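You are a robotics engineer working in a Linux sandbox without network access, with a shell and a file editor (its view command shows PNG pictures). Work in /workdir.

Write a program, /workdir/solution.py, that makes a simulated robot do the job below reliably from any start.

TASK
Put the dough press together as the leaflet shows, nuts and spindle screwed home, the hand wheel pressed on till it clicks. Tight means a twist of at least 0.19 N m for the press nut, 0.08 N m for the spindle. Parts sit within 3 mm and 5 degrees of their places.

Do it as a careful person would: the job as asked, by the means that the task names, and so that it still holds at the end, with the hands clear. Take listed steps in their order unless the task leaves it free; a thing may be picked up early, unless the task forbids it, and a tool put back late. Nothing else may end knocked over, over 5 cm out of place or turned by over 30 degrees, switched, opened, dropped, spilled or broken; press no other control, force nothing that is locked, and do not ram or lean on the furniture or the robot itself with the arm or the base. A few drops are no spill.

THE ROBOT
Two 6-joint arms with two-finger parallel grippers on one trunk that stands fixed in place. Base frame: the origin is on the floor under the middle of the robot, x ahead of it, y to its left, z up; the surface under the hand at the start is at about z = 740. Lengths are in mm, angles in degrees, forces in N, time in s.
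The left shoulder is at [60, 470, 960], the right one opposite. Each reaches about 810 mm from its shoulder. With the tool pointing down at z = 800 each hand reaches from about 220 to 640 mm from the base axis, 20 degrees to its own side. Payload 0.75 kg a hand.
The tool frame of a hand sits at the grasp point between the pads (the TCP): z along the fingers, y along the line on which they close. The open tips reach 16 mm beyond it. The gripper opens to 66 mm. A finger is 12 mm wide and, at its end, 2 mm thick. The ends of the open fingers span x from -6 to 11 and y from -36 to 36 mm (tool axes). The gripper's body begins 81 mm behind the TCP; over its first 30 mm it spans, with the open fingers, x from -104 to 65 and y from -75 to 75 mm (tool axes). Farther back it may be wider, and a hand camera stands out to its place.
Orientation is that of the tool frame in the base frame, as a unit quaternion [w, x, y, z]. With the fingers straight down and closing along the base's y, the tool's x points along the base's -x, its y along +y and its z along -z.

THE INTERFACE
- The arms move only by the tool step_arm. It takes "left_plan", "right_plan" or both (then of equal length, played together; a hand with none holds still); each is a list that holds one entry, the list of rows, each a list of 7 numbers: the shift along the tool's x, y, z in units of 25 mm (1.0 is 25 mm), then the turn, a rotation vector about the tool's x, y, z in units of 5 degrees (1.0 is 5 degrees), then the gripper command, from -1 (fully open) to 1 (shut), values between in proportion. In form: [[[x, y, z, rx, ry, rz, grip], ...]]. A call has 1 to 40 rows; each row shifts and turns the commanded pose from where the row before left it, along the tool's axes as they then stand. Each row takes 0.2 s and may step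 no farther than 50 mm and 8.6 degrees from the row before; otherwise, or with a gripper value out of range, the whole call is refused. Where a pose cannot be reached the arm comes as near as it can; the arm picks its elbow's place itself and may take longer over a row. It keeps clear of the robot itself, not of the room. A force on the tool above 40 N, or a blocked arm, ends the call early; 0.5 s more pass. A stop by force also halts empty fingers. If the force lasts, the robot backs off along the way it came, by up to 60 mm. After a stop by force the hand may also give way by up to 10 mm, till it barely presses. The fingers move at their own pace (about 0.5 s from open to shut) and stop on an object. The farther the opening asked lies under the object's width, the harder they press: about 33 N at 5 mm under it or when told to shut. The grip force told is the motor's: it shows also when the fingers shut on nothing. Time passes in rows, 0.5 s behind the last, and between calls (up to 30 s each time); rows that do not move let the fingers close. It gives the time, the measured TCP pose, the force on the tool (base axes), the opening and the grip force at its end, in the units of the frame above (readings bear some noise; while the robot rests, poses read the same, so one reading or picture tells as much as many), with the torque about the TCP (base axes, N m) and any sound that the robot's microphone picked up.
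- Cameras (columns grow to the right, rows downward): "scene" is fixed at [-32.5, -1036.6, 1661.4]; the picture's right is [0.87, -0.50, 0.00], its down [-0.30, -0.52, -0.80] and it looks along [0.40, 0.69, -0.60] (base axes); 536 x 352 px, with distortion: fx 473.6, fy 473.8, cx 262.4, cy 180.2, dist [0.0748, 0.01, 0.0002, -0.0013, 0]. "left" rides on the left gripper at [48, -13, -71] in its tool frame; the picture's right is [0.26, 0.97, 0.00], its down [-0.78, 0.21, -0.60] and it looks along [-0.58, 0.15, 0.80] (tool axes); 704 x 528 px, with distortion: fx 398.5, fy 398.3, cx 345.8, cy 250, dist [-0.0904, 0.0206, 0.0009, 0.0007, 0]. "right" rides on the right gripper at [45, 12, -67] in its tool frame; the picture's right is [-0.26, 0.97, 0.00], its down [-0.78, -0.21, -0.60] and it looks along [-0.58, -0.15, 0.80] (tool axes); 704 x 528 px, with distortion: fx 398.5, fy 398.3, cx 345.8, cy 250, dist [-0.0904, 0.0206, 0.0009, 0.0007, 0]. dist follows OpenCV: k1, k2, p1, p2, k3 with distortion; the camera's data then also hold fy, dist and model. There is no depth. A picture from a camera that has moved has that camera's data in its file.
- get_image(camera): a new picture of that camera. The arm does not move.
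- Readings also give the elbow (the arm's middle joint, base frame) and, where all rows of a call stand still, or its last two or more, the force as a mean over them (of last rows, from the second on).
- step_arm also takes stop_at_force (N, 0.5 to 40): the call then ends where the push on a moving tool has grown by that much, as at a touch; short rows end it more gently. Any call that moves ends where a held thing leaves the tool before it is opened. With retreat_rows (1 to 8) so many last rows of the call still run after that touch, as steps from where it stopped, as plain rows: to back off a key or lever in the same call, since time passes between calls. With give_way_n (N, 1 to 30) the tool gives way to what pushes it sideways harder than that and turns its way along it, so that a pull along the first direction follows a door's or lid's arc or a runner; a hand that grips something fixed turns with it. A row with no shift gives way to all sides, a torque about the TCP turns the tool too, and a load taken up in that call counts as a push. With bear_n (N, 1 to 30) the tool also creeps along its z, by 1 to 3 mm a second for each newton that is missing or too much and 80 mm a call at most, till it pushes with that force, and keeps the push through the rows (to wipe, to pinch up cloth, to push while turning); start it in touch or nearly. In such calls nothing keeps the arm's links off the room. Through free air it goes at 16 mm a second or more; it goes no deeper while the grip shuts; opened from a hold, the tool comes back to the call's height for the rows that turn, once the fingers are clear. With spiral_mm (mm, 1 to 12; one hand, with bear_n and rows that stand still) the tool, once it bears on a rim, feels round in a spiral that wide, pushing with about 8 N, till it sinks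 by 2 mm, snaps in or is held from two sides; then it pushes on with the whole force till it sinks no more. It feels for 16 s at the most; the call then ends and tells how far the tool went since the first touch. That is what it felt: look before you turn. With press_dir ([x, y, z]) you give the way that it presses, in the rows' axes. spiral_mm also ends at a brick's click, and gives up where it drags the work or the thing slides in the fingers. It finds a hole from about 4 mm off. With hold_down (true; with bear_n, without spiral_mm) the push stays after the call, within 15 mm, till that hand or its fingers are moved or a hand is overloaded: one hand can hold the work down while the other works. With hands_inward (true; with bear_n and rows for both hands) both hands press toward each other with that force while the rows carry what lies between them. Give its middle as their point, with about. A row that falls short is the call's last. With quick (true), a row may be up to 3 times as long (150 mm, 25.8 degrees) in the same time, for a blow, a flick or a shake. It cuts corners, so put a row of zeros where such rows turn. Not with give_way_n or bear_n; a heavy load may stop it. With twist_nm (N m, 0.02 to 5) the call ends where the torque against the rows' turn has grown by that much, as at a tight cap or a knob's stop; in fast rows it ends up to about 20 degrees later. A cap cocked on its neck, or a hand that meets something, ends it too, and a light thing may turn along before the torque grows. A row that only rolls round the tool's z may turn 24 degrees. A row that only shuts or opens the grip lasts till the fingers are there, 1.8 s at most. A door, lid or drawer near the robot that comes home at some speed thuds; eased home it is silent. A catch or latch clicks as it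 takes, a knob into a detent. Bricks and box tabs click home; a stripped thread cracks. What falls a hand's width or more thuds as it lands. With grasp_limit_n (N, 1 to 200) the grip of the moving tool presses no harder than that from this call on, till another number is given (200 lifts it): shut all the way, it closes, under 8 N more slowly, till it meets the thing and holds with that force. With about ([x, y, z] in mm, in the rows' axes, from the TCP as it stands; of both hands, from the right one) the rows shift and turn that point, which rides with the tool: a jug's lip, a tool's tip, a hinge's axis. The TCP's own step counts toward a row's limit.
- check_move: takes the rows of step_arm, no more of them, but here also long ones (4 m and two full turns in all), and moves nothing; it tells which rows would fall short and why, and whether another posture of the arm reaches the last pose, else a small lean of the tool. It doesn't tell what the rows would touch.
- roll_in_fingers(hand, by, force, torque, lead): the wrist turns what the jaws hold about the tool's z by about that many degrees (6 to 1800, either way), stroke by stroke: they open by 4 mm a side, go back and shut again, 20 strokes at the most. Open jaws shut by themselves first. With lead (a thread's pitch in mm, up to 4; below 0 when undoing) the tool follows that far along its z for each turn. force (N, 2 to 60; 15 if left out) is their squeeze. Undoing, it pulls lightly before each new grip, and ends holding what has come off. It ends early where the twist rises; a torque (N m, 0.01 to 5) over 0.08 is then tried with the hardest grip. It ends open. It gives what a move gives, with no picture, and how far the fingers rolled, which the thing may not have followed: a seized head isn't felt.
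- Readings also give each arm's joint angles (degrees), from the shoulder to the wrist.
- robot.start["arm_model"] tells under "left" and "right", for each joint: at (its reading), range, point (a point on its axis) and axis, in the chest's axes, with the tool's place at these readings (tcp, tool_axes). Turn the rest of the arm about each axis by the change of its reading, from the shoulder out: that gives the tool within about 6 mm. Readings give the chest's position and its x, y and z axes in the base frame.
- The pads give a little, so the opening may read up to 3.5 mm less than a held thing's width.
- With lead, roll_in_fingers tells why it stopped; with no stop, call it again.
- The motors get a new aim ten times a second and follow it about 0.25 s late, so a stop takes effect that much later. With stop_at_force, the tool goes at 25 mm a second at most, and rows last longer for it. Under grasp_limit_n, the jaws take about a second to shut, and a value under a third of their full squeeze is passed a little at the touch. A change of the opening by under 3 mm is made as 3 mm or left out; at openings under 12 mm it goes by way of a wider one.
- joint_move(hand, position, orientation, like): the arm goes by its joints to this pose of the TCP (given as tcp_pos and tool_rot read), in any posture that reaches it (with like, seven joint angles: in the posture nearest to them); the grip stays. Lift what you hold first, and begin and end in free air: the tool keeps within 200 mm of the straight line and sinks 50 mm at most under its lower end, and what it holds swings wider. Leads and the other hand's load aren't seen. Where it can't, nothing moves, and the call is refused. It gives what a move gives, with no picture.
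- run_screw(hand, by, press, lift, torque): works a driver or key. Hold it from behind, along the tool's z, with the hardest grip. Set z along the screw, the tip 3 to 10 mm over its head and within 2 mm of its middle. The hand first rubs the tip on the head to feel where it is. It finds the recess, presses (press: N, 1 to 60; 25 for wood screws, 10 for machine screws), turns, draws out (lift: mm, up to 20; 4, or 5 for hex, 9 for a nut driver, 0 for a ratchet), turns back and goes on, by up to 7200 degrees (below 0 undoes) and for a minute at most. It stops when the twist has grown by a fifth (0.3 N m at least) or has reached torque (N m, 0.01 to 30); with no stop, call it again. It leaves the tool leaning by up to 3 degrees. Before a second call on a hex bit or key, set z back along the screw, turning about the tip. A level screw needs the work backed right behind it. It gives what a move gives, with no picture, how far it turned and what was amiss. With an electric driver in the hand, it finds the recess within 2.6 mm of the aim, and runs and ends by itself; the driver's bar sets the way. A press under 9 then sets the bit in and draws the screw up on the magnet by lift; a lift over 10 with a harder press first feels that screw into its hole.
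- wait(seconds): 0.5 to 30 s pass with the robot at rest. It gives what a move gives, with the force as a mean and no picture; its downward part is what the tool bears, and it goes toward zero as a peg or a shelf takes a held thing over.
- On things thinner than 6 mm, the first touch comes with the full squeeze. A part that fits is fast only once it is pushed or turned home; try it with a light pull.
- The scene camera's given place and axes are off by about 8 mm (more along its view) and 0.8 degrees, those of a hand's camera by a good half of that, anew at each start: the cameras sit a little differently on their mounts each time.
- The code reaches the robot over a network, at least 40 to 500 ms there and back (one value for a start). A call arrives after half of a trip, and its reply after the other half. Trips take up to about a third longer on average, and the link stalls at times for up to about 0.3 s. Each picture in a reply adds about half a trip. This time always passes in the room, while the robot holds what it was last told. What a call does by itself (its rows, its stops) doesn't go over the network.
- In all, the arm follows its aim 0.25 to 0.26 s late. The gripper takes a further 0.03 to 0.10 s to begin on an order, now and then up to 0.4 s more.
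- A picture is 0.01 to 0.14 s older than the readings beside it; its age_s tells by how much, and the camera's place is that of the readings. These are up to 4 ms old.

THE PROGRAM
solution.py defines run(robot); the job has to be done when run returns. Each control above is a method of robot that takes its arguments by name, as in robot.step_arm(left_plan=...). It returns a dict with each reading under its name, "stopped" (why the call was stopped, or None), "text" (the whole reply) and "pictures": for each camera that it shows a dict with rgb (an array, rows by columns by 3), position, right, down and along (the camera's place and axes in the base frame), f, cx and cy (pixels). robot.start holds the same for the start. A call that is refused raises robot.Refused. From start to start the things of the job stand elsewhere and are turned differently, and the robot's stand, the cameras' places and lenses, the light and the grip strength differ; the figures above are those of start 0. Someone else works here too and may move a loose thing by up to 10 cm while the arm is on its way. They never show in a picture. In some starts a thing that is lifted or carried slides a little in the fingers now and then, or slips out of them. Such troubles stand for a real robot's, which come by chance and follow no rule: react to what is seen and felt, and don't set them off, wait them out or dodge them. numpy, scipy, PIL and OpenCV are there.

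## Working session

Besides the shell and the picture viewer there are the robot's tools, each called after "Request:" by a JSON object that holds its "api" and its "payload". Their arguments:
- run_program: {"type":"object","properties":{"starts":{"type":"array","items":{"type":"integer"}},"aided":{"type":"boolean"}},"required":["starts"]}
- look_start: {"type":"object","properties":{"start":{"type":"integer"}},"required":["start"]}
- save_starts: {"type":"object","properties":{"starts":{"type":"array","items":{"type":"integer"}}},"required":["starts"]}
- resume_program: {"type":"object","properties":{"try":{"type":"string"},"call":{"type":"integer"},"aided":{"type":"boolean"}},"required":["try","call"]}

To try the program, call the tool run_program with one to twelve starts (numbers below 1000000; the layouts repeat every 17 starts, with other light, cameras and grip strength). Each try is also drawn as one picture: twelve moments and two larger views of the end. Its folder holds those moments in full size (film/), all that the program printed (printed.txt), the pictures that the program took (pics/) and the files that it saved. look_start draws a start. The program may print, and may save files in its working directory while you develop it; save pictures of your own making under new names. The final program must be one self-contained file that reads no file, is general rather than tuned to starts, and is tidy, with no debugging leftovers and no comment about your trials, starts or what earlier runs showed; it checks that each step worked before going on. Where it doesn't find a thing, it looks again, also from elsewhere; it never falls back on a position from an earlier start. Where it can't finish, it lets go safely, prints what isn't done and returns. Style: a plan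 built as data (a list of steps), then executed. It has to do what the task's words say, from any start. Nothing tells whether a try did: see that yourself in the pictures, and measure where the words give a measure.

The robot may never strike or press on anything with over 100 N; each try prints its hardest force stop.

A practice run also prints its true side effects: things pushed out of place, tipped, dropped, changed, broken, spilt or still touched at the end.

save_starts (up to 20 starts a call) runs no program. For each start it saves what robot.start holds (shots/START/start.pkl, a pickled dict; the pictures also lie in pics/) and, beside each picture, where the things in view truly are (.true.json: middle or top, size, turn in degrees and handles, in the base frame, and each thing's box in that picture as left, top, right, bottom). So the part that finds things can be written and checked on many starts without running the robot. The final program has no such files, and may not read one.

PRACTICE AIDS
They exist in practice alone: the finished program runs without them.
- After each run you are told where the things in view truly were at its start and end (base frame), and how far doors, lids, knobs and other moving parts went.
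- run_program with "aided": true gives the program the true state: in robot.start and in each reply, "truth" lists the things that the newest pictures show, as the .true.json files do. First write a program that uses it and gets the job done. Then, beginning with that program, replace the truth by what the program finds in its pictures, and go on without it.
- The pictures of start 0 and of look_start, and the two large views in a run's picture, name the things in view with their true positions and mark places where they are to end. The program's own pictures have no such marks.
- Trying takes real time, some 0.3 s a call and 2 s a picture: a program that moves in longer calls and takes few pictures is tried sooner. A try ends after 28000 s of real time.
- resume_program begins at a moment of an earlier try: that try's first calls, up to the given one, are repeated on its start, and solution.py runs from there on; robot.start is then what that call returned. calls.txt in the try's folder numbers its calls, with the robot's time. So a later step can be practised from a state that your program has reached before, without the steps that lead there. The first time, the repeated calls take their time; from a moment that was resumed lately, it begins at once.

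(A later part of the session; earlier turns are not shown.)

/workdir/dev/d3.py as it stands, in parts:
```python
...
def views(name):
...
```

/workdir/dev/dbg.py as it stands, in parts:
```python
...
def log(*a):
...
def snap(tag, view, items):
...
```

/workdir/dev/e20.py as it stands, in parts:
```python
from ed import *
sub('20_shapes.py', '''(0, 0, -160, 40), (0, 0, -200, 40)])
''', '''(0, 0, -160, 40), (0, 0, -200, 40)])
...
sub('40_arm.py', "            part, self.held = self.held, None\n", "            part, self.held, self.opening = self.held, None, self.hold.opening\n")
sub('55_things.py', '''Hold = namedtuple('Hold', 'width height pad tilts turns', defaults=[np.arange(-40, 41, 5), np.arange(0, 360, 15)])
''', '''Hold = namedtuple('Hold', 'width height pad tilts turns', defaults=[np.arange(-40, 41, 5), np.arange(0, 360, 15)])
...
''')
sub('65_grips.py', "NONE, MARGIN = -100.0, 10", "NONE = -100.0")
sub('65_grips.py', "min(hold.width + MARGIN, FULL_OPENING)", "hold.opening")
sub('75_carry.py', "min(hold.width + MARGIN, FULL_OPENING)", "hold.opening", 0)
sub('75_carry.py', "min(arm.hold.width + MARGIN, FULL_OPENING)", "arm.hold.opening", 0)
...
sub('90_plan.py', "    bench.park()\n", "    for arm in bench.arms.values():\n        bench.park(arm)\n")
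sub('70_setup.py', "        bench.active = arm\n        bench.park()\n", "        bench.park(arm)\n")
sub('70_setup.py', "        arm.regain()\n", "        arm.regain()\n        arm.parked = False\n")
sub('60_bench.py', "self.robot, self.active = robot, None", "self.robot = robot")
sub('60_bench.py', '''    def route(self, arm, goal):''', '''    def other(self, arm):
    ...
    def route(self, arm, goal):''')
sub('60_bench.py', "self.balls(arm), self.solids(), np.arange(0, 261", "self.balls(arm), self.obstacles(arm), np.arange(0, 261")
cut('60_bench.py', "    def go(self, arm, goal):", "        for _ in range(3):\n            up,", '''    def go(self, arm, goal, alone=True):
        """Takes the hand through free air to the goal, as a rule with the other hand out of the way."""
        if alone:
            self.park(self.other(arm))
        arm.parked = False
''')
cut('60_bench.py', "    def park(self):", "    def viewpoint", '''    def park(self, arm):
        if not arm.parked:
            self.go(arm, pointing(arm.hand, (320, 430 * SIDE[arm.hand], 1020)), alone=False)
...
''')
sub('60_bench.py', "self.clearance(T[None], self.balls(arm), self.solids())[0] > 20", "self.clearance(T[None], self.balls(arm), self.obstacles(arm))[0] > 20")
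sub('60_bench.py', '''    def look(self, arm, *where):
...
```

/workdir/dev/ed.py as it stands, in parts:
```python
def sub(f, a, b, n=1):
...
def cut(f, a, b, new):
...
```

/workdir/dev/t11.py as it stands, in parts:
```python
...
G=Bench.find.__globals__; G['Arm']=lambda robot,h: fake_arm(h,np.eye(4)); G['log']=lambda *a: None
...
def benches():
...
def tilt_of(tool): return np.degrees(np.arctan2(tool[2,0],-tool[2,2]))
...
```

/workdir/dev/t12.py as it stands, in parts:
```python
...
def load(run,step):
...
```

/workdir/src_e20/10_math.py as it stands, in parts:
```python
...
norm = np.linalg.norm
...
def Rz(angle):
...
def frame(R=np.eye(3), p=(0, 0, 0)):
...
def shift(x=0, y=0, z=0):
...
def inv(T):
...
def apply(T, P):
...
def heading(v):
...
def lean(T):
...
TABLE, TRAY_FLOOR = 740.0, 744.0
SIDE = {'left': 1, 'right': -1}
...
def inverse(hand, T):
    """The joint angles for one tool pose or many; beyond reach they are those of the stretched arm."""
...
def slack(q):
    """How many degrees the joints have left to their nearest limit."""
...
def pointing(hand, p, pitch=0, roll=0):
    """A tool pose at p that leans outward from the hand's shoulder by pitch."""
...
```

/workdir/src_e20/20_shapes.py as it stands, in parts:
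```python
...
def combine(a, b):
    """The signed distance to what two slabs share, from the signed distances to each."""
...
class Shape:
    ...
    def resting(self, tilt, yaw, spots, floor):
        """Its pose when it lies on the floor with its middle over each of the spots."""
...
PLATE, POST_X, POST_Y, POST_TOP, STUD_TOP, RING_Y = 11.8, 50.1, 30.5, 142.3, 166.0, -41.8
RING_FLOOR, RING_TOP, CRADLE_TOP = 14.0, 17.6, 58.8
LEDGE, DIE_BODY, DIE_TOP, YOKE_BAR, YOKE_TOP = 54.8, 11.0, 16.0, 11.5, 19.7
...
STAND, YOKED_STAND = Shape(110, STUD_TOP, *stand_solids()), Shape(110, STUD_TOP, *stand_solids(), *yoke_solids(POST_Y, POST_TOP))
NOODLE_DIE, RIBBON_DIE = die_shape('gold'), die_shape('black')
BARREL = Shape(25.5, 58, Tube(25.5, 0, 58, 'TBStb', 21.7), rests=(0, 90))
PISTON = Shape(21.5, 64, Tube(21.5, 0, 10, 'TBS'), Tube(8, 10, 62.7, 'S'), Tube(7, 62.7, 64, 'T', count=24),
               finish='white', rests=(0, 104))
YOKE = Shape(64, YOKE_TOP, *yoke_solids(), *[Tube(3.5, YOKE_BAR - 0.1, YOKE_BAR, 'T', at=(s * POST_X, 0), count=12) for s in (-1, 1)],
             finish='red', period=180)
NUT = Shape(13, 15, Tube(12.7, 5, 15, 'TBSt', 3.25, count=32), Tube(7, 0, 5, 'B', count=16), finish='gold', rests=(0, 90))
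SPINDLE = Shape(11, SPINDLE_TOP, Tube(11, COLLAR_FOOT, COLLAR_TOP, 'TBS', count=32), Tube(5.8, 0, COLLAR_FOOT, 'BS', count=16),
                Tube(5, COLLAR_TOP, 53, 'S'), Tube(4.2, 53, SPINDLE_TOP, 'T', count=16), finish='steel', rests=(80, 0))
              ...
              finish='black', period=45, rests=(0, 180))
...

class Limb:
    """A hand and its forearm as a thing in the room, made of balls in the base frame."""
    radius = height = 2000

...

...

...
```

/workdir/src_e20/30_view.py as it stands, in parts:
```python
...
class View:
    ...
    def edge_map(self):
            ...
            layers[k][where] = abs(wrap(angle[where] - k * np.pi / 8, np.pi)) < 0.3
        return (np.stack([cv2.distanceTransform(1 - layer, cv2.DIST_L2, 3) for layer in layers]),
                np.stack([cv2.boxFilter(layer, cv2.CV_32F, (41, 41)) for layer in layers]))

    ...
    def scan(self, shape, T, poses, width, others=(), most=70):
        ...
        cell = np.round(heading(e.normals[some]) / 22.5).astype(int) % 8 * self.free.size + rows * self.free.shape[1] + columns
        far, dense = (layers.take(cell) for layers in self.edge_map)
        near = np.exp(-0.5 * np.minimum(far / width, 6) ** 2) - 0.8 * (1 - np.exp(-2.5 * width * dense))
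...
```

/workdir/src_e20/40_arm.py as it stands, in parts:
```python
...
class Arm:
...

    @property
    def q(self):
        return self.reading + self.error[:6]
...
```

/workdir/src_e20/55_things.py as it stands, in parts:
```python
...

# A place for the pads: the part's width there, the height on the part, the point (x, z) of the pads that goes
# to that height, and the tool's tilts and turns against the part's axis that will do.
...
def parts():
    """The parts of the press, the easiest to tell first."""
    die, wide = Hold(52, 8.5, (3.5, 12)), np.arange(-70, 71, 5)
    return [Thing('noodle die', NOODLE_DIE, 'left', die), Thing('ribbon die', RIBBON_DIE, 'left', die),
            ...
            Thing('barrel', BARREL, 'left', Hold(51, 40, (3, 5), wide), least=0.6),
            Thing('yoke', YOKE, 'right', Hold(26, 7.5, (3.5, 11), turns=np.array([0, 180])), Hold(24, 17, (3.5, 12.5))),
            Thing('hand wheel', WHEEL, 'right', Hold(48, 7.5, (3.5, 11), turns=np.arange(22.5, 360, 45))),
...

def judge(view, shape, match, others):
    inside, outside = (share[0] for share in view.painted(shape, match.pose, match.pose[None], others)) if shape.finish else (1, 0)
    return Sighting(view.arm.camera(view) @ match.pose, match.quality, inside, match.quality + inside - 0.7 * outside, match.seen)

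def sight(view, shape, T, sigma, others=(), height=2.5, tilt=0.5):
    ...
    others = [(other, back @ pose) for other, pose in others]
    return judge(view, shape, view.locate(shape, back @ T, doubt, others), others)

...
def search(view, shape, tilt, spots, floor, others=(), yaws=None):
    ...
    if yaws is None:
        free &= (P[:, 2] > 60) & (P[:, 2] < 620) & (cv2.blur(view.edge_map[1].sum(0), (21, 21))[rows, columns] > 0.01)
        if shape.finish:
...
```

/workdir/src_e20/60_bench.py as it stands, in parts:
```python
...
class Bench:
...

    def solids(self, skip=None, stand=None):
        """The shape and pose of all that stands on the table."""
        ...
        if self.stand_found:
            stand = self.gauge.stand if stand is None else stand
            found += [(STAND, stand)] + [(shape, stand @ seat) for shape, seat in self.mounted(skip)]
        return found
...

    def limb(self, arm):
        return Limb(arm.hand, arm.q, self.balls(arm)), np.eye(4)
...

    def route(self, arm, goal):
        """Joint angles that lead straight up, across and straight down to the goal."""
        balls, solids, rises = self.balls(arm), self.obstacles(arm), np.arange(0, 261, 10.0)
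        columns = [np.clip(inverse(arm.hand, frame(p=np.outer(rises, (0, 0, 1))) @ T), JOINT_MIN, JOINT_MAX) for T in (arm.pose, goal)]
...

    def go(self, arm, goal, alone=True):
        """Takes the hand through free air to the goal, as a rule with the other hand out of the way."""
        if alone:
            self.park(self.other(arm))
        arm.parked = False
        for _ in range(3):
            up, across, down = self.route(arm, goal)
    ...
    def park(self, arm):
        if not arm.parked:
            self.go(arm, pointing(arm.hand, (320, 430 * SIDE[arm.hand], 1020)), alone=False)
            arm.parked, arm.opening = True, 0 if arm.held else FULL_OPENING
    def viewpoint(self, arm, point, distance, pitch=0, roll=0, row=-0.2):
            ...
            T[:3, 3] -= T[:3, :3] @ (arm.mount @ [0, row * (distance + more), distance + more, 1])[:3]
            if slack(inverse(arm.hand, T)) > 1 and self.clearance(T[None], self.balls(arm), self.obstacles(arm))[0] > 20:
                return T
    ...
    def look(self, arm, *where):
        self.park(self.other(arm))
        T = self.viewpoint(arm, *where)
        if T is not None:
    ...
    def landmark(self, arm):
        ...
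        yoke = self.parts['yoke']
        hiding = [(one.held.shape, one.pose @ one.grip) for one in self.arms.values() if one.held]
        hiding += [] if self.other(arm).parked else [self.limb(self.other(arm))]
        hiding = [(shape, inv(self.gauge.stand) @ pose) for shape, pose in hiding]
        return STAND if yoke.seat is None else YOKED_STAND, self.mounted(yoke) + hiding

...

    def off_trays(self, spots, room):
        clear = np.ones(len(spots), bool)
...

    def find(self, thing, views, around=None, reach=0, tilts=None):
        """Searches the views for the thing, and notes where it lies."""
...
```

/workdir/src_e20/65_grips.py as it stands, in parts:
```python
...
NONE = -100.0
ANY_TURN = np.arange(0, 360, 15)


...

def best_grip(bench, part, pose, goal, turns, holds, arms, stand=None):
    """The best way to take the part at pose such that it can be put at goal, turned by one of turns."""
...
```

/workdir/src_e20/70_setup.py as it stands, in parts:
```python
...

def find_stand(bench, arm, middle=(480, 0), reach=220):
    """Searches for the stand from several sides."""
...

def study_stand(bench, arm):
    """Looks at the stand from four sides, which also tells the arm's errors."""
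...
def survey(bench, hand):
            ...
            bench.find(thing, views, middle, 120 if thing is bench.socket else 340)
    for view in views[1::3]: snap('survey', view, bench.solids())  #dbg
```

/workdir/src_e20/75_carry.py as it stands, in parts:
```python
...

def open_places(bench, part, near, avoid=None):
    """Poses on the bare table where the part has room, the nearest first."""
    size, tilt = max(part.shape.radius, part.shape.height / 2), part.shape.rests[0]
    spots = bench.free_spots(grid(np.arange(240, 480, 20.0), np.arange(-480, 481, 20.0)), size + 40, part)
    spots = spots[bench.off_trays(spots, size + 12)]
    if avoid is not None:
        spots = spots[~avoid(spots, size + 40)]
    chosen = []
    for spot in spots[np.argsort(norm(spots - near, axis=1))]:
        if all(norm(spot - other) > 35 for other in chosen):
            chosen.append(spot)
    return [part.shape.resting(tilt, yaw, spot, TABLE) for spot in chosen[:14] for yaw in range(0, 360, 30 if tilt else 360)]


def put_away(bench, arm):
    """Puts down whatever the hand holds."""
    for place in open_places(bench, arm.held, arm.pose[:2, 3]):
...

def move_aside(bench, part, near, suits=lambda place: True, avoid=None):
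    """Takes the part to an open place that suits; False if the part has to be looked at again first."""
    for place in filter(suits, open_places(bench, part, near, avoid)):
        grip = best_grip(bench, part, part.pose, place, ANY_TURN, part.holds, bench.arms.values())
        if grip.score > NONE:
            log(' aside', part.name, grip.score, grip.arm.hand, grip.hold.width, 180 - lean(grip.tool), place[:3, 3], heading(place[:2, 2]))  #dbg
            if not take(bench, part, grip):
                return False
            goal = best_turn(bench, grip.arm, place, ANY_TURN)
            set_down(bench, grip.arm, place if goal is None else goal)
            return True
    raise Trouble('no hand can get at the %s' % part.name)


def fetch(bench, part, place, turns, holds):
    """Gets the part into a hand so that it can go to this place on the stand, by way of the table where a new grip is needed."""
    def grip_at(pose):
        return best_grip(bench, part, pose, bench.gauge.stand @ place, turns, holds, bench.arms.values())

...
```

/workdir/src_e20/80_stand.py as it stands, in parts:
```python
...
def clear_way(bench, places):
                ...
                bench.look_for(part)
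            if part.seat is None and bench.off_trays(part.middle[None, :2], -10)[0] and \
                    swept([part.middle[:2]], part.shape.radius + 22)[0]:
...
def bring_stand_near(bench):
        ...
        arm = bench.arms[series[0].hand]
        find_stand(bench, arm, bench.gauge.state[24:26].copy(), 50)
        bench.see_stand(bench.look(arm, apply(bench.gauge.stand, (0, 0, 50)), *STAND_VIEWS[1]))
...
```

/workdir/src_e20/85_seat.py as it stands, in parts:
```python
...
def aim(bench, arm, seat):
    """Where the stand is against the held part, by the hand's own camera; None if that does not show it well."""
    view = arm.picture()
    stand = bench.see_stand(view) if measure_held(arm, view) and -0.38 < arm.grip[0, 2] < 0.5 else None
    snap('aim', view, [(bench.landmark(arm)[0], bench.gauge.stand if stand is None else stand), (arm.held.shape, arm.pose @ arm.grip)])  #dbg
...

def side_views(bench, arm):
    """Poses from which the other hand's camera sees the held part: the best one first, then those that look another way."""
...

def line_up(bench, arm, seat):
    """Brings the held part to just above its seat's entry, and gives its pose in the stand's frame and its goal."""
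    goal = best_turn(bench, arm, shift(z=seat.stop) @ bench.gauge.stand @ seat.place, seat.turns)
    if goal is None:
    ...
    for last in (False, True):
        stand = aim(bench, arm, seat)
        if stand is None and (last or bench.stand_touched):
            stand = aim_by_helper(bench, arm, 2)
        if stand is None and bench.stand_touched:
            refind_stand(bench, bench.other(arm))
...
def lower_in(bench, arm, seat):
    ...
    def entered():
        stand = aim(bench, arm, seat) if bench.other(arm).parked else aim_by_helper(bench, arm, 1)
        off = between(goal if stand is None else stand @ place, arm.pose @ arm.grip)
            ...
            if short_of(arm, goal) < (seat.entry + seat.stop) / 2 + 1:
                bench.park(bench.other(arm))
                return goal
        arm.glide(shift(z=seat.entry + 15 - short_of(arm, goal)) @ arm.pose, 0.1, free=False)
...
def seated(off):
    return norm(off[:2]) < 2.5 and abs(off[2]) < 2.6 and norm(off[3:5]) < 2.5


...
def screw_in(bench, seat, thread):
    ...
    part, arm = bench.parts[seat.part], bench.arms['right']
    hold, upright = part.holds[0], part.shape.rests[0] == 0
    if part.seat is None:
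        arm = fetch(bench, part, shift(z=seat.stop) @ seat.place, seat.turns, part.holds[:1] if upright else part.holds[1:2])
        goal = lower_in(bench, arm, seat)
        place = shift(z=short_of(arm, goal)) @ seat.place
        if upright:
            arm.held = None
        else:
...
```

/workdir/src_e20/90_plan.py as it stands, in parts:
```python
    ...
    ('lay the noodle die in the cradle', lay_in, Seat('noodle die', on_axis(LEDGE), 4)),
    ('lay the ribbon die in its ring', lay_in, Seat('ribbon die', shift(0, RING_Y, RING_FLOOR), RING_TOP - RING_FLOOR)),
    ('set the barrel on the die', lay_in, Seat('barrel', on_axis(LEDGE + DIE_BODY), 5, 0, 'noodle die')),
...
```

```bash
cd /workdir/dev; cat ed.py; cat > e21.py <<'E'
from ed import *
cut('20_shapes', '\n\nclass Limb:', None, '') if False else None
import re
p='/workdir/src/20_shapes.py'; s=open(p).read(); s=s[:s.index('\n\nclass Limb:')]; open(p,'w').write(s)
# bench without the second arm as an obstacle
cut('60_bench', '    def limb(self, arm):', '    def route(self, arm, goal):', '')
sub('60_bench', 'self.balls(arm), self.obstacles(arm), np.arange', 'self.balls(arm), self.solids(), np.arange')
sub('60_bench', '''    def go(self, arm, goal, alone=True):
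        """Takes the hand through free air to the goal, as a rule with the other hand out of the way."""
        if alone:
            self.park(self.other(arm))
        arm.parked = False
        for _''', '''    def go(self, arm, goal):
        """Takes the hand through free air to the goal, with the other hand out of the way."""
        self.park(self.other(arm))
        arm.parked = False
        self.travel(arm, goal)

    def travel(self, arm, goal):
        for _''')
sub('60_bench', "self.go(arm, pointing(arm.hand, (320, 430 * SIDE[arm.hand], 1020)), alone=False)", "self.travel(arm, pointing(arm.hand, (320, 430 * SIDE[arm.hand], 1020)))")
sub('60_bench', "self.balls(arm), self.obstacles(arm))[0]", "self.balls(arm), self.solids())[0]")
sub('60_bench', "        self.park(self.other(arm))\n        T = self.viewpoint", "        T = self.viewpoint")
cut('60_bench', "        hiding = [(one.held.shape", "        return STAND if yoke", "        hiding = [(arm.held.shape, inv(self.gauge.stand) @ arm.pose @ arm.grip)] if arm.held else []\n")
cut('85_seat', 'def side_views(', 'def line_up(', '')
sub('85_seat', ' if measure_held(arm, view) and -0.38 < arm.grip[0, 2] < 0.5 else None', ' if measure_held(arm, view) else None')
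sub('85_seat', '''"""Where the stand is against the held part, by the hand's own camera; None if that does not show it well."""''', '''"""Where the stand is against the held part; None if the picture does not show both."""''')
sub('85_seat', '''        if stand is None and (last or bench.stand_touched):
            stand = aim_by_helper(bench, arm, 2)
''', '')
sub('85_seat', "stand = aim(bench, arm, seat) if bench.other(arm).parked else aim_by_helper(bench, arm, 1)", "stand = aim(bench, arm, seat)")
sub('85_seat', "                bench.park(bench.other(arm))\n", "")
E
python e21.py && grep -n "obstacles\|limb\|helper" ../src/*.py
```

```text
def sub(f, a, b, n=1):
    p = '/workdir/src/' + f; s = open(p).read()
    assert s.count(a) >= 1, (f, a)
    open(p, 'w').write(s.replace(a, b) if n == 0 else s.replace(a, b, n))
def cut(f, a, b, new):
    p = '/workdir/src/' + f; s = open(p).read()
    i = s.index(a); j = len(s) if b is None else s.index(b, i)
    open(p, 'w').write(s[:i] + new + s[j:])Traceback (most recent call last):
  File "/workdir/dev/e21.py", line 6, in <module>
    cut('60_bench', '    def limb(self, arm):', '    def route(self, arm, goal):', '')
    ~~~^^^^^^^^^^^^^^^^^^^^^^^^^^^^^^^^^^^^^^^^^^^^^^^^^^^^^^^^^^^^^^^^^^^^^^^^^^^^^^^
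  File "/workdir/dev/ed.py", line 6, in cut
    p = '/workdir/src/' + f; s = open(p).read()
                                 ~~~~^^^
FileNotFoundError: [Errno 2] No such file or directory: '/workdir/src/60_bench'
```

```bash
cd /workdir/dev; sed -i "s|p = '/workdir/src/' + f;|p = '/workdir/src/' + f.removesuffix('.py') + '.py';|" ed.py; sed -i '2,4d' e21.py; python e21.py && grep -n "obstacles\|limb\|helper\|Limb" ../src/*.py; tail -5 ../src/20_shapes.py
```

```text
            balls += [(x, side * (opening / 2 + y0 + r), z, r) for side in (-1, 1)]
    balls += [(-2, y, -88, 21) for y in np.linspace(-60, 60, 7)]
    camera = -13 * SIDE[hand]
    return np.array(balls + [(52, camera, -80, 17), (32, camera / 2, -87, 11), (-16, 0, -100, 28), (-58, 0, -125, 25),
                             (-91, 0, -117, 30), (0, 0, -125, 36), (0, 0, -160, 40), (0, 0, -200, 40)])
```

```bash
cd /workdir; ls dev/*.png dev/*.jpg 2>/dev/null | head -20; ls runs | head -30 | tr '\n' ' '; ls runs/001*/pics 2>/dev/null | head -20
```

```text
dev/d_barrel.jpg
dev/d_die.jpg
dev/d_nut.jpg
dev/d_piston.jpg
dev/d_spindle.jpg
dev/d_wheel.jpg
dev/d_yoke.jpg
dev/m_left.jpg
dev/m_right.jpg
dev/m_scene.jpg
dev/v.jpg
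dev/v2.jpg
002_start1 003_start7 004_start7 005_start3 006_start12 006_start3 006_start7 007_start10 007_start13 007_start14 007_start7 008_start13 008_start7 009_start17 009_start18 009_start19 009_start20 009_start21 009_start22 009_start23 009_start24 009_start25 009_start26 009_start27 009_start28 010_start29 010_start30 010_start31 010_start32 010_start33 
```

```bash
cd /workdir; python - <<'E'
import json,glob,numpy as np
for s in range(17):
    seen={}
    for f in glob.glob('shots/%d/pics/*.true.json'%s):
        d=json.load(open(f))
        for t in (d if isinstance(d,list) else d.get('things',d)):
            seen[t['name']]=t
    if s==0: print(list(seen))
    print(s,[(n,t.get('centre'),t.get('size'),t.get('yaw'),t.get('tilt')) for n,t in seen.items() if 'lea' in n or 'sheet' in n or 'card' in n])
E
ls runs/017_start36 | grep -v '^s0' | tr '\n' ' '; ls runs/017_start36/pics | wc -l; du -sh runs; df -h /workdir | tail -1
```

```text
['press stand', 'ribbon die', 'noodle die', 'press barrel', 'piston', 'yoke', 'press nut', 'spindle', 'hand wheel', 'barrel tray', 'yoke tray', 'teal t-shirt']
0 []
1 []
2 []
3 []
4 []
5 [('press leaflet', [769.0, -52.0, 873.0], [420.0, 193.0, 265.0], -90.0, 0)]
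6 []
7 [('press leaflet', [777.0, -25.0, 873.0], [420.0, 193.0, 265.0], -91.0, 0)]
8 []
9 []
10 []
11 []
12 []
13 []
14 []
15 []
16 []
calls.txt film film.png log.txt pics printed.txt snaps.pkl solution.py state_00.pkl state_01.pkl state_02.pkl state_03.pkl state_04.pkl state_05.pkl state_06.pkl state_07.pkl state_08.pkl state_09.pkl state_10.pkl state_11.pkl state_12.pkl state_13.pkl 238
2.2G	runs
/dev/vda        252G  3.6G   78G   5% /
```

```bash
cd /workdir/dev; cat > e22.py <<'E'
from ed import *
# holds
cut('55_things', "# A place for the pads:", "    @property\n    def middle", '''# A place for the pads: the part's width there, the height on the part, the point (x, z) of the pads that goes to
# that height, the tool's tilts against the part's axis at which the camera sees the part go in, and the tool's turns.
Hold = namedtuple('Hold', 'width height pad tilts turns', defaults=[np.arange(-25, 71, 5), np.arange(0, 360, 15)])
Hold.opening = property(lambda hold: min(hold.width + 10, FULL_OPENING))
UPRIGHT, ANY_TILT = np.zeros(1), np.arange(-105, 106, 5)


class Thing:
    def __init__(self, name, shape, hand, *holds, least=0.5, more=()):
        """The holds serve to put it on the press; these and more serve to move it about.  least: the poorest fit to believe."""
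        self.name, self.shape, self.hand, self.holds, self.least = name, shape, hand, holds, least
        self.grabs = [hold._replace(tilts=ANY_TILT) for hold in (*holds, *more) if hold.tilts is not UPRIGHT]
        self.pose = self.seat = self.last = None
        self.doubted, self.dropped, self.mistaken = False, False, []

''')
cut('55_things', "    die, wide = Hold(52", "\n\ndef judge(", '''    die = Hold(52, 8.5, (3.5, 12))
    return [Thing('noodle die', NOODLE_DIE, 'left', die), Thing('ribbon die', RIBBON_DIE, 'left', die),
            Thing('piston', PISTON, 'left', Hold(16, 56, (3.5, 8)), more=[Hold(16, 40, (3.5, 8))]),
            Thing('barrel', BARREL, 'left', Hold(51, 40, (3, 5)), least=0.6),
            Thing('yoke', YOKE, 'right', Hold(26, 7.5, (3.5, 11), turns=np.array([0, 180])), Hold(24, 17, (3.5, 12.5))),
            Thing('hand wheel', WHEEL, 'right', Hold(48, 7.5, (3.5, 11), turns=np.arange(22.5, 360, 45))),
            *[Thing(name, NUT, 'right', Hold(25.4, 9.5, (1.5, 11), UPRIGHT), Hold(25.4, 9.5, (3.5, 11)))
              for name in ('first nut', 'second nut')],
            Thing('spindle', SPINDLE, 'right', Hold(22, 37, (1.5, 11), UPRIGHT), Hold(22, 36, (3, 9), np.arange(55, 71, 5)),
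                  least=0.4, more=[Hold(11.6, 20, (3.5, 11)), Hold(10, 48.5, (3.5, 11))])]


def slot_heading(view, T):
    """Which way the slots run on a ribbon die that lies at T."""
    spots = grid(*[np.linspace(-12, 12, 61)] * 2, [DIE_TOP]).reshape(61, 61, 3)
    pixels = view.project(apply(T, spots))
    across_x, across_y = np.gradient(sample(view.tone, pixels).mean(2))
    shown = view.cells(pixels)[2] & (norm(spots[..., :2], axis=2) < 12)
    return np.degrees(np.angle(((across_y - 1j * across_x)[shown] ** 2).sum())) / 2
''')
sub('55_things', "    return judge(view, shape, view.locate(shape, back @ T, doubt, others), others)", """    match = view.locate(shape, back @ T, doubt, others)
    if shape is RIBBON_DIE:
        match = match._replace(pose=match.pose @ frame(Rz(slot_heading(view, match.pose))))
    return judge(view, shape, match, others)""")
sub('90_plan', "Seat('ribbon die', shift(0, RING_Y, RING_FLOOR), RING_TOP - RING_FLOOR)", "Seat('ribbon die', shift(0, RING_Y, RING_FLOOR), RING_TOP - RING_FLOOR, turns=HALF_TURNS)")
sub('90_plan', "turns=np.array([0, 180])", "turns=HALF_TURNS")
sub('55_things', "turns=np.array([0, 180])", "turns=HALF_TURNS")
sub('55_things', "UPRIGHT, ANY_TILT = np.zeros(1), np.arange(-105, 106, 5)\n", "")
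sub('55_things', "# A place for the pads:", "UPRIGHT, ANY_TILT = np.zeros(1), np.arange(-105, 106, 5)\nHALF_TURNS, ANY_TURN = np.array([0, 180]), np.arange(0, 360, 15)\n\n# A place for the pads:")
sub('55_things', "np.arange(-25, 71, 5), np.arange(0, 360, 15)]", "np.arange(-25, 71, 5), ANY_TURN]")
sub('65_grips', "ANY_TURN = np.arange(0, 360, 15)\n", "")
sub('85_seat', "norm(off[3:5]) < 2.5\n", "norm(off[3:5]) < 2.5 and abs(off[5]) < 4.5\n")
# smaller edge maps
sub('30_view', """        return (np.stack([cv2.distanceTransform(1 - layer, cv2.DIST_L2, 3) for layer in layers]),
                np.stack([cv2.boxFilter(layer, cv2.CV_32F, (41, 41)) for layer in layers]))""",
"""        return (np.stack([np.minimum(cv2.distanceTransform(1 - layer, cv2.DIST_L2, 3), 99).astype(np.float16) for layer in layers]),
                np.stack([cv2.boxFilter(layer, cv2.CV_32F, (41, 41)).astype(np.float16) for layer in layers]))""")
sub('30_view', "far, dense = (layers.take(cell) for layers", "far, dense = (layers.take(cell).astype(np.float32) for layers")
sub('55_things', "view.edge_map[1].sum(0)", "view.edge_map[1].sum(0, np.float32)")
# the stand is searched for farther off if need be
cut('70_setup', "def find_stand(bench, arm, middle", "def study_stand(", '''def find_stand(bench, arm, reach=None):
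    """Searches for the stand from several sides: within reach of where it was, then all over the table."""
    for middle, reach in [(bench.gauge.state[24:26].copy(), reach)] * bool(reach) + [(np.array([480.0, 0]), 220)]:
        for aside, roll in (((0, 0), 0), ((0, 90), 0), ((0, -90), 0), ((-110, 0), 40), ((90, 0), -40)):
            view = bench.look(arm, (*(middle + aside), TABLE + 40), 420, 10, roll, -0.18)
            if bench.gauge.find_stand(view, *bench.landmark(arm), middle, reach):
                bench.stand_found, bench.stand_touched = True, False
                return
    raise Trouble('the stand is nowhere to be seen')


def refind_stand(bench, arm):
    """Finds the stand again after it was touched."""
    if bench.see_stand(bench.look(arm, apply(bench.gauge.stand, (0, 0, 70)), *STAND_VIEWS[0])) is None:
        find_stand(bench, arm, 66)
    bench.see_stand(bench.look(arm, apply(bench.gauge.stand, (0, 0, 70)), *STAND_VIEWS[1]))


''')
sub('80_stand', "find_stand(bench, arm, bench.gauge.state[24:26].copy(), 50)", "find_stand(bench, arm, 50)")
sub('70_setup', "    for view in views[1::3]: snap(", "    if hand == 'left': snap('leaflet', bench.look(arm, (775, -30, 860), 400, 45, 0, -0.1), [])  #dbg\n    for view in views[1::3]: snap(")
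# screwing: any seating hold, and a new grip unless it is the upright one
sub('85_seat', """    hold, upright = part.holds[0], part.shape.rests[0] == 0
    if part.seat is None:
        arm = fetch(bench, part, shift(z=seat.stop) @ seat.place, seat.turns, part.holds[:1] if upright else part.holds[1:2])
""", """    hold = part.holds[0]
    if part.seat is None:
        arm = fetch(bench, part, shift(z=seat.stop) @ seat.place, seat.turns, part.holds)
""")
sub('85_seat', "        if upright:\n", "        if arm.hold is hold:\n")
E
python e22.py; cd ..; python dev/build.py
```

```text
1991 lines
```

```bash
cd /workdir/dev; cat > e23.py <<'E'
from ed import *
cut('60_bench', "    def off_trays(", "    def find(", '''    def off_trays(self, spots):
        """How far the spots lie outside the trays' rims; less than 0 on a tray."""
        inside = [abs((spots - tray.pose[:2, 3]) @ tray.pose[:2, :2]) for tray in self.trays if tray.pose is not None]
        return np.min([np.full(len(spots), 999.0)] + [combine(one[:, 0] - 140, one[:, 1] - 125) for one in inside], 0)

''')
sub('80_stand', "bench.off_trays(part.middle[None, :2], -10)[0] and", "bench.off_trays(part.middle[None, :2])[0] > -10 and")
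cut('75_carry', "def open_places(", "def put_away(", '''def open_places(bench, part, near, avoid=None):
    """Poses where the part has room: on the trays, then on the table in front of them, the nearest first."""
    size, tilt, places = max(part.shape.radius, part.shape.height / 2), part.shape.rests[0], []
    spots = bench.free_spots(grid(np.arange(240, 620, 12.0), np.arange(-500, 501, 12.0)), size + 22, part)
    spots = spots[np.argsort(norm(spots - near, axis=1))]
    spots = spots if avoid is None else spots[~avoid(spots, size + 40)]
    off = bench.off_trays(spots)
    for floor, some in ((TRAY_FLOOR, spots[off < -size - 26]), (TABLE, spots[(off > size + 22) & (spots[:, 0] < 420)])):
        for _ in range(7):
            if len(some):
                places += [part.shape.resting(tilt, yaw, some[0], floor) for yaw in range(0, 360 if tilt else part.shape.period or 1, 30)]
                some = some[norm(some - some[0], axis=1) > 35]
    return places


''')
cut('75_carry', "def move_aside(", "def fetch(", '''def move_aside(bench, part, near, suits=lambda place: True, avoid=None):
    """Takes the part to an open place that suits; False if the part has to be looked at again first."""
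    places = list(islice(filter(suits, open_places(bench, part, near, avoid)), 10))
    for spare in (1, 0):
        for place in places:
            grip = best_grip(bench, part, part.pose, place, np.zeros(1) if lean(place) > 5 else ANY_TURN, part.grabs, spare)
            if grip.score > NONE:
                log(' aside', part.name, spare, grip.score, grip.arm.hand, grip.hold.width, 180 - lean(grip.tool), place[:3, 3], heading(place[:2, 2]))  #dbg
                if not take(bench, part, grip):
                    return False
                goal = best_turn(bench, grip.arm, place, ANY_TURN)
                set_down(bench, grip.arm, place if goal is None else goal)
                return True
    raise Trouble('no hand can get at the %s' % part.name)


''')
sub('75_carry', "np.zeros(1) if lean(place) > 5 else ANY_TURN, part.grabs", "ANY_TURN, part.grabs")
sub('75_carry', "turns, holds, bench.arms.values())", "turns, part.holds)")
sub('75_carry', "def fetch(bench, part, place, turns, holds):", "def fetch(bench, part, place, turns):")
sub('85_seat', "seat.turns, part.holds)", "seat.turns)", 0)
cut('65_grips', "def best_grip(", None, '''def best_grip(bench, part, pose, goal, turns, holds, spare=1):
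    """The best way to take the part at pose such that it can be put at goal, turned by one of turns."""
    best, solids = Grip(NONE, None, None, None), bench.solids(part)
    floor = apply(pose, part.shape.rim)[:, 2].min()
    for arm in bench.arms.values():
        for rank, hold in enumerate(holds):
            tools = grips(hold, hold.turns)
            taking = rate(bench, arm, pose @ tools, hold, solids, floor, spare)
            some = taking.max(1) > NONE
            if not some.any():
                continue
            ends, which = np.unique((hold.turns[:, None] + turns) % 360, return_inverse=True)
            putting = rate(bench, arm, goal @ grips(hold, ends)[some], hold, solids)[:, which.reshape(len(hold.turns), -1)].max(2)
            score = np.where(np.minimum(taking[some], putting) > NONE, taking[some] + putting - 2 * rank, NONE)
            if score.max() > best.score:
                best = Grip(score.max(), arm, hold, tools[some][np.unravel_index(score.argmax(), score.shape)])
    return best
''')
sub('60_bench', "    def solids(self, skip=None, stand=None):", "    def solids(self, skip=None):")
sub('60_bench', """            stand = self.gauge.stand if stand is None else stand
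            found += [(STAND, stand)] + [(shape, stand @ seat) for shape, seat in self.mounted(skip)]""", """            found += [(shape, self.gauge.stand @ seat) for shape, seat in [(STAND, np.eye(4)), *self.mounted(skip)]]""")
E
python e23.py; cd ..; python dev/build.py; cd dev; cat > t15.py <<'E'
from t11 import *
def show(g): return '--' if g.score==NONE else '%s%d %.0f/%.0f'%(g.arm.hand[0],g.hold.width,g.score,tilt_of(g.tool))
class Done(Exception): pass
def fake_take(b,part,grip): print('[aside',show(grip),end=' '); b.last_grip=grip; grip.arm.hold=grip.hold; grip.arm.grip=inv(grip.tool); return True
def fake_down(b,arm,goal): b.goal=goal; print('to',goal[:3,3].round(),end='] ')
G['take']=fake_take; G['set_down']=fake_down
for s,b in benches():
    print(s,end=' '); t=time.process_time()
    b.parts['ribbon die'].pose=b.parts['ribbon die'].pose@frame(Rz(37*s))
    for step in PLAN[4:]:
        seat=step[2]; p=b.parts[seat.part]; place=b.gauge.stand@shift(z=seat.stop)@seat.place
        at=lambda pose: best_grip(b,p,pose,place,seat.turns,p.holds)
        g=at(p.pose)
        if g.score==NONE:
            print(p.name[:3],end=' ')
            try: move_aside(b,p,(310,230*SIDE[p.hand]),lambda pose: at(pose).score>10); g=at(b.goal)
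            except Trouble as e: print(e,end=' ')
        if g.score<15 or abs(tilt_of(g.tool))>10: print(p.name[:3],show(g),end='; ')
        p.seat=seat.place
    print(round(time.process_time()-t,1))
E
python t15.py
```

```text
1991 lines
17 rib l52 5/-25; yok r24 15/-15; spi r22 9/70; 0.8
18 sec r25 15/0; spi r22 11/70; 0.9
19 rib l52 10/5; yok r24 15/-20; spi r22 12/70; 1.0
20 pis l16 14/-25; yok r24 15/-15; spi [aside r10 13/-80 to [ 453. -236.  750.]] spi r22 11/70; 1.3
21 rib l52 14/-5; pis l16 15/-20; yok r24 14/-25; spi r22 12/70; 0.7
22 spi r22 7/60; 0.5
23 sec r25 13/20; spi r22 7/70; 0.5
24 spi r22 5/70; 0.5
25 pis l16 17/-15; yok r24 9/45; fir no hand can get at the first nut fir --; spi [aside r10 12/-80 to [ 465. -212.  750.]] spi r22 11/70; 3.4
26 rib l52 12/10; fir r25 15/0; sec r25 7/35; spi r22 12/60; 0.4
27 spi r22 7/65; 0.4
28 spi r22 11/70; 0.5
29 rib l52 13/0; pis l16 16/-20; yok r24 15/-15; fir no hand can get at the first nut fir --; spi [aside r11 9/-80 to [ 429. -236.  750.]] spi r22 11/70; 4.7
30 yok r24 14/-25; spi [aside r11 13/-80 to [ 417. -224.  750.]] spi r22 11/70; 0.6
31 spi r22 12/70; 0.5
32 yok r24 14/-20; fir r25 15/0; spi r22 13/70; 0.7
33 pis l16 17/-15; spi [aside r22 10/80 to [ 441. -248.  750.]] spi r22 11/70; 1.2
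```

```bash
cd /workdir/dev; cat > t17.py <<'E'
from t11 import *
for s,b in benches():
    if s not in (25,29): continue
    for step in PLAN[4:9]: b.parts[step[2].part].seat=step[2].place
    seat=PLAN[9][2]; p=b.parts[seat.part]; place=b.gauge.stand@shift(z=seat.stop)@seat.place
    print(s,place[:3,3].round(),p.pose[:3,3].round(),[(t.name,t.pose[:2,3].round()) for t in b.things if t.seat is None], b.far_edge)
    P=open_places(b,p,(310,-230)); print([(q[:3,3].round().tolist(),round(best_grip(b,p,q,place,seat.turns,p.holds).score)) for q in P])
    arm=b.arms['right']; h=p.grabs[0]; tools=p.pose@grips(h,h.turns)
    print(rate(b,arm,tools,h,b.solids(p),744,0).max(1).round())
    sl=slack(inverse('right',tools)); room=b.clearance(tools.reshape(-1,4,4),hand_balls('right',h.opening),b.solids(p),740).reshape(sl.shape)
    print(np.c_[h.tilts,sl.max(1),np.where(sl>0,room,-99).max(1)][10:34].round(1).T)
E
python t17.py
```

```text
25 [257.  23. 900.] [354. -93. 741.] [('left tray', array([559., 366.])), ('right tray', array([ 578., -195.])), ('hand wheel', array([ 596., -252.])), ('first nut', array([354., -93.])), ('second nut', array([445., -28.])), ('spindle', array([561., -88.])), ('socket', array([ 583., -133.]))] 730.4175460911212
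[([480.0, -236.0, 744.0], 19), ([480.0, -200.0, 744.0], 19), ([480.0, -272.0, 744.0], 19), ([480.0, -164.0, 744.0], 19), ([480.0, -128.0, 744.0], 19), ([516.0, -224.0, 744.0], 19), ([516.0, -260.0, 744.0], 19), ([312.0, -224.0, 740.0], 19), ([312.0, -260.0, 740.0], 19), ([276.0, -236.0, 740.0], 19), ([348.0, -236.0, 740.0], 19), ([312.0, -188.0, 740.0], 19), ([276.0, -200.0, 740.0], 19), ([348.0, -200.0, 740.0], 19)]
[-100. -100. -100. -100. -100. -100. -100. -100. -100. -100. -100. -100. -100. -100. -100. -100. -100. -100. -100. -100. -100. -100. -100. -100. -100. -100. -100. -100. -100. -100. -100. -100. -100. -100. -100. -100.
 -100. -100. -100. -100. -100. -100. -100.]
[[-55.  -50.  -45.  -40.  -35.  -30.  -25.  -20.  -15.  -10.   -5.    0.    5.   10.   15.   20.   25.   30.   35.   40.   45.   50.   55.   60. ]
 [ 22.4  24.4  26.1  26.4  24.7  25.7  26.4  26.7  26.7  27.4  27.   25.3  27.3  27.8  26.7  26.6  26.2  25.4  24.3  26.5  25.5  23.7  21.6  19.2]
 [ -4.3  -4.2  -4.2  -4.1  -4.1  -4.   -3.9  -4.4  -4.3  -4.4  -4.7  -4.6  -4.4  -4.3  -4.2  -4.2  -4.   -4.1  -4.1  -4.2  -4.2  -9.2 -23.1 -36.9]]
29 [253.  38. 900.] [323. -37. 741.] [('left tray', array([559., 388.])), ('right tray', array([ 541., -214.])), ('hand wheel', array([ 552., -193.])), ('first nut', array([323., -37.])), ('second nut', array([441., -38.])), ('spindle', array([ 428., -302.])), ('socket', array([ 541., -152.]))] 710.9712751447863
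[([444.0, -212.0, 744.0], 19), ([444.0, -176.0, 744.0], 19), ([468.0, -248.0, 744.0], 19), ([444.0, -140.0, 744.0], 19), ([468.0, -284.0, 744.0], 19), ([480.0, -212.0, 744.0], 19), ([480.0, -176.0, 744.0], 19), ([312.0, -236.0, 740.0], 19), ([312.0, -200.0, 740.0], 19), ([276.0, -236.0, 740.0], 19), ([348.0, -236.0, 740.0], 19), ([312.0, -272.0, 740.0], 19), ([276.0, -200.0, 740.0], 19), ([348.0, -200.0, 740.0], 19)]
[-100. -100. -100. -100. -100. -100. -100. -100. -100. -100. -100. -100. -100. -100. -100. -100. -100. -100. -100. -100. -100. -100. -100. -100. -100. -100. -100. -100. -100. -100. -100. -100. -100. -100. -100. -100.
 -100. -100. -100. -100. -100. -100. -100.]
[[-55.  -50.  -45.  -40.  -35.  -30.  -25.  -20.  -15.  -10.   -5.    0.    5.   10.   15.   20.   25.   30.   35.   40.   45.   50.   55.   60. ]
 [ 21.9  23.7  24.5  22.4  23.3  23.9  24.1  24.2  25.1  25.2  22.7  20.8  23.2  25.3  25.6  24.1  24.   23.7  23.   22.4  24.   23.   21.2  18.9]
 [ -7.6  -7.4  -7.1  -6.8  -6.4  -6.4  -6.6  -6.7  -9.2 -13.2 -10.8  -6.8  -6.8  -6.7  -6.7  -6.5  -6.4  -6.2  -6.6  -6.9  -7.2 -10.  -23.8 -37.7]]
```

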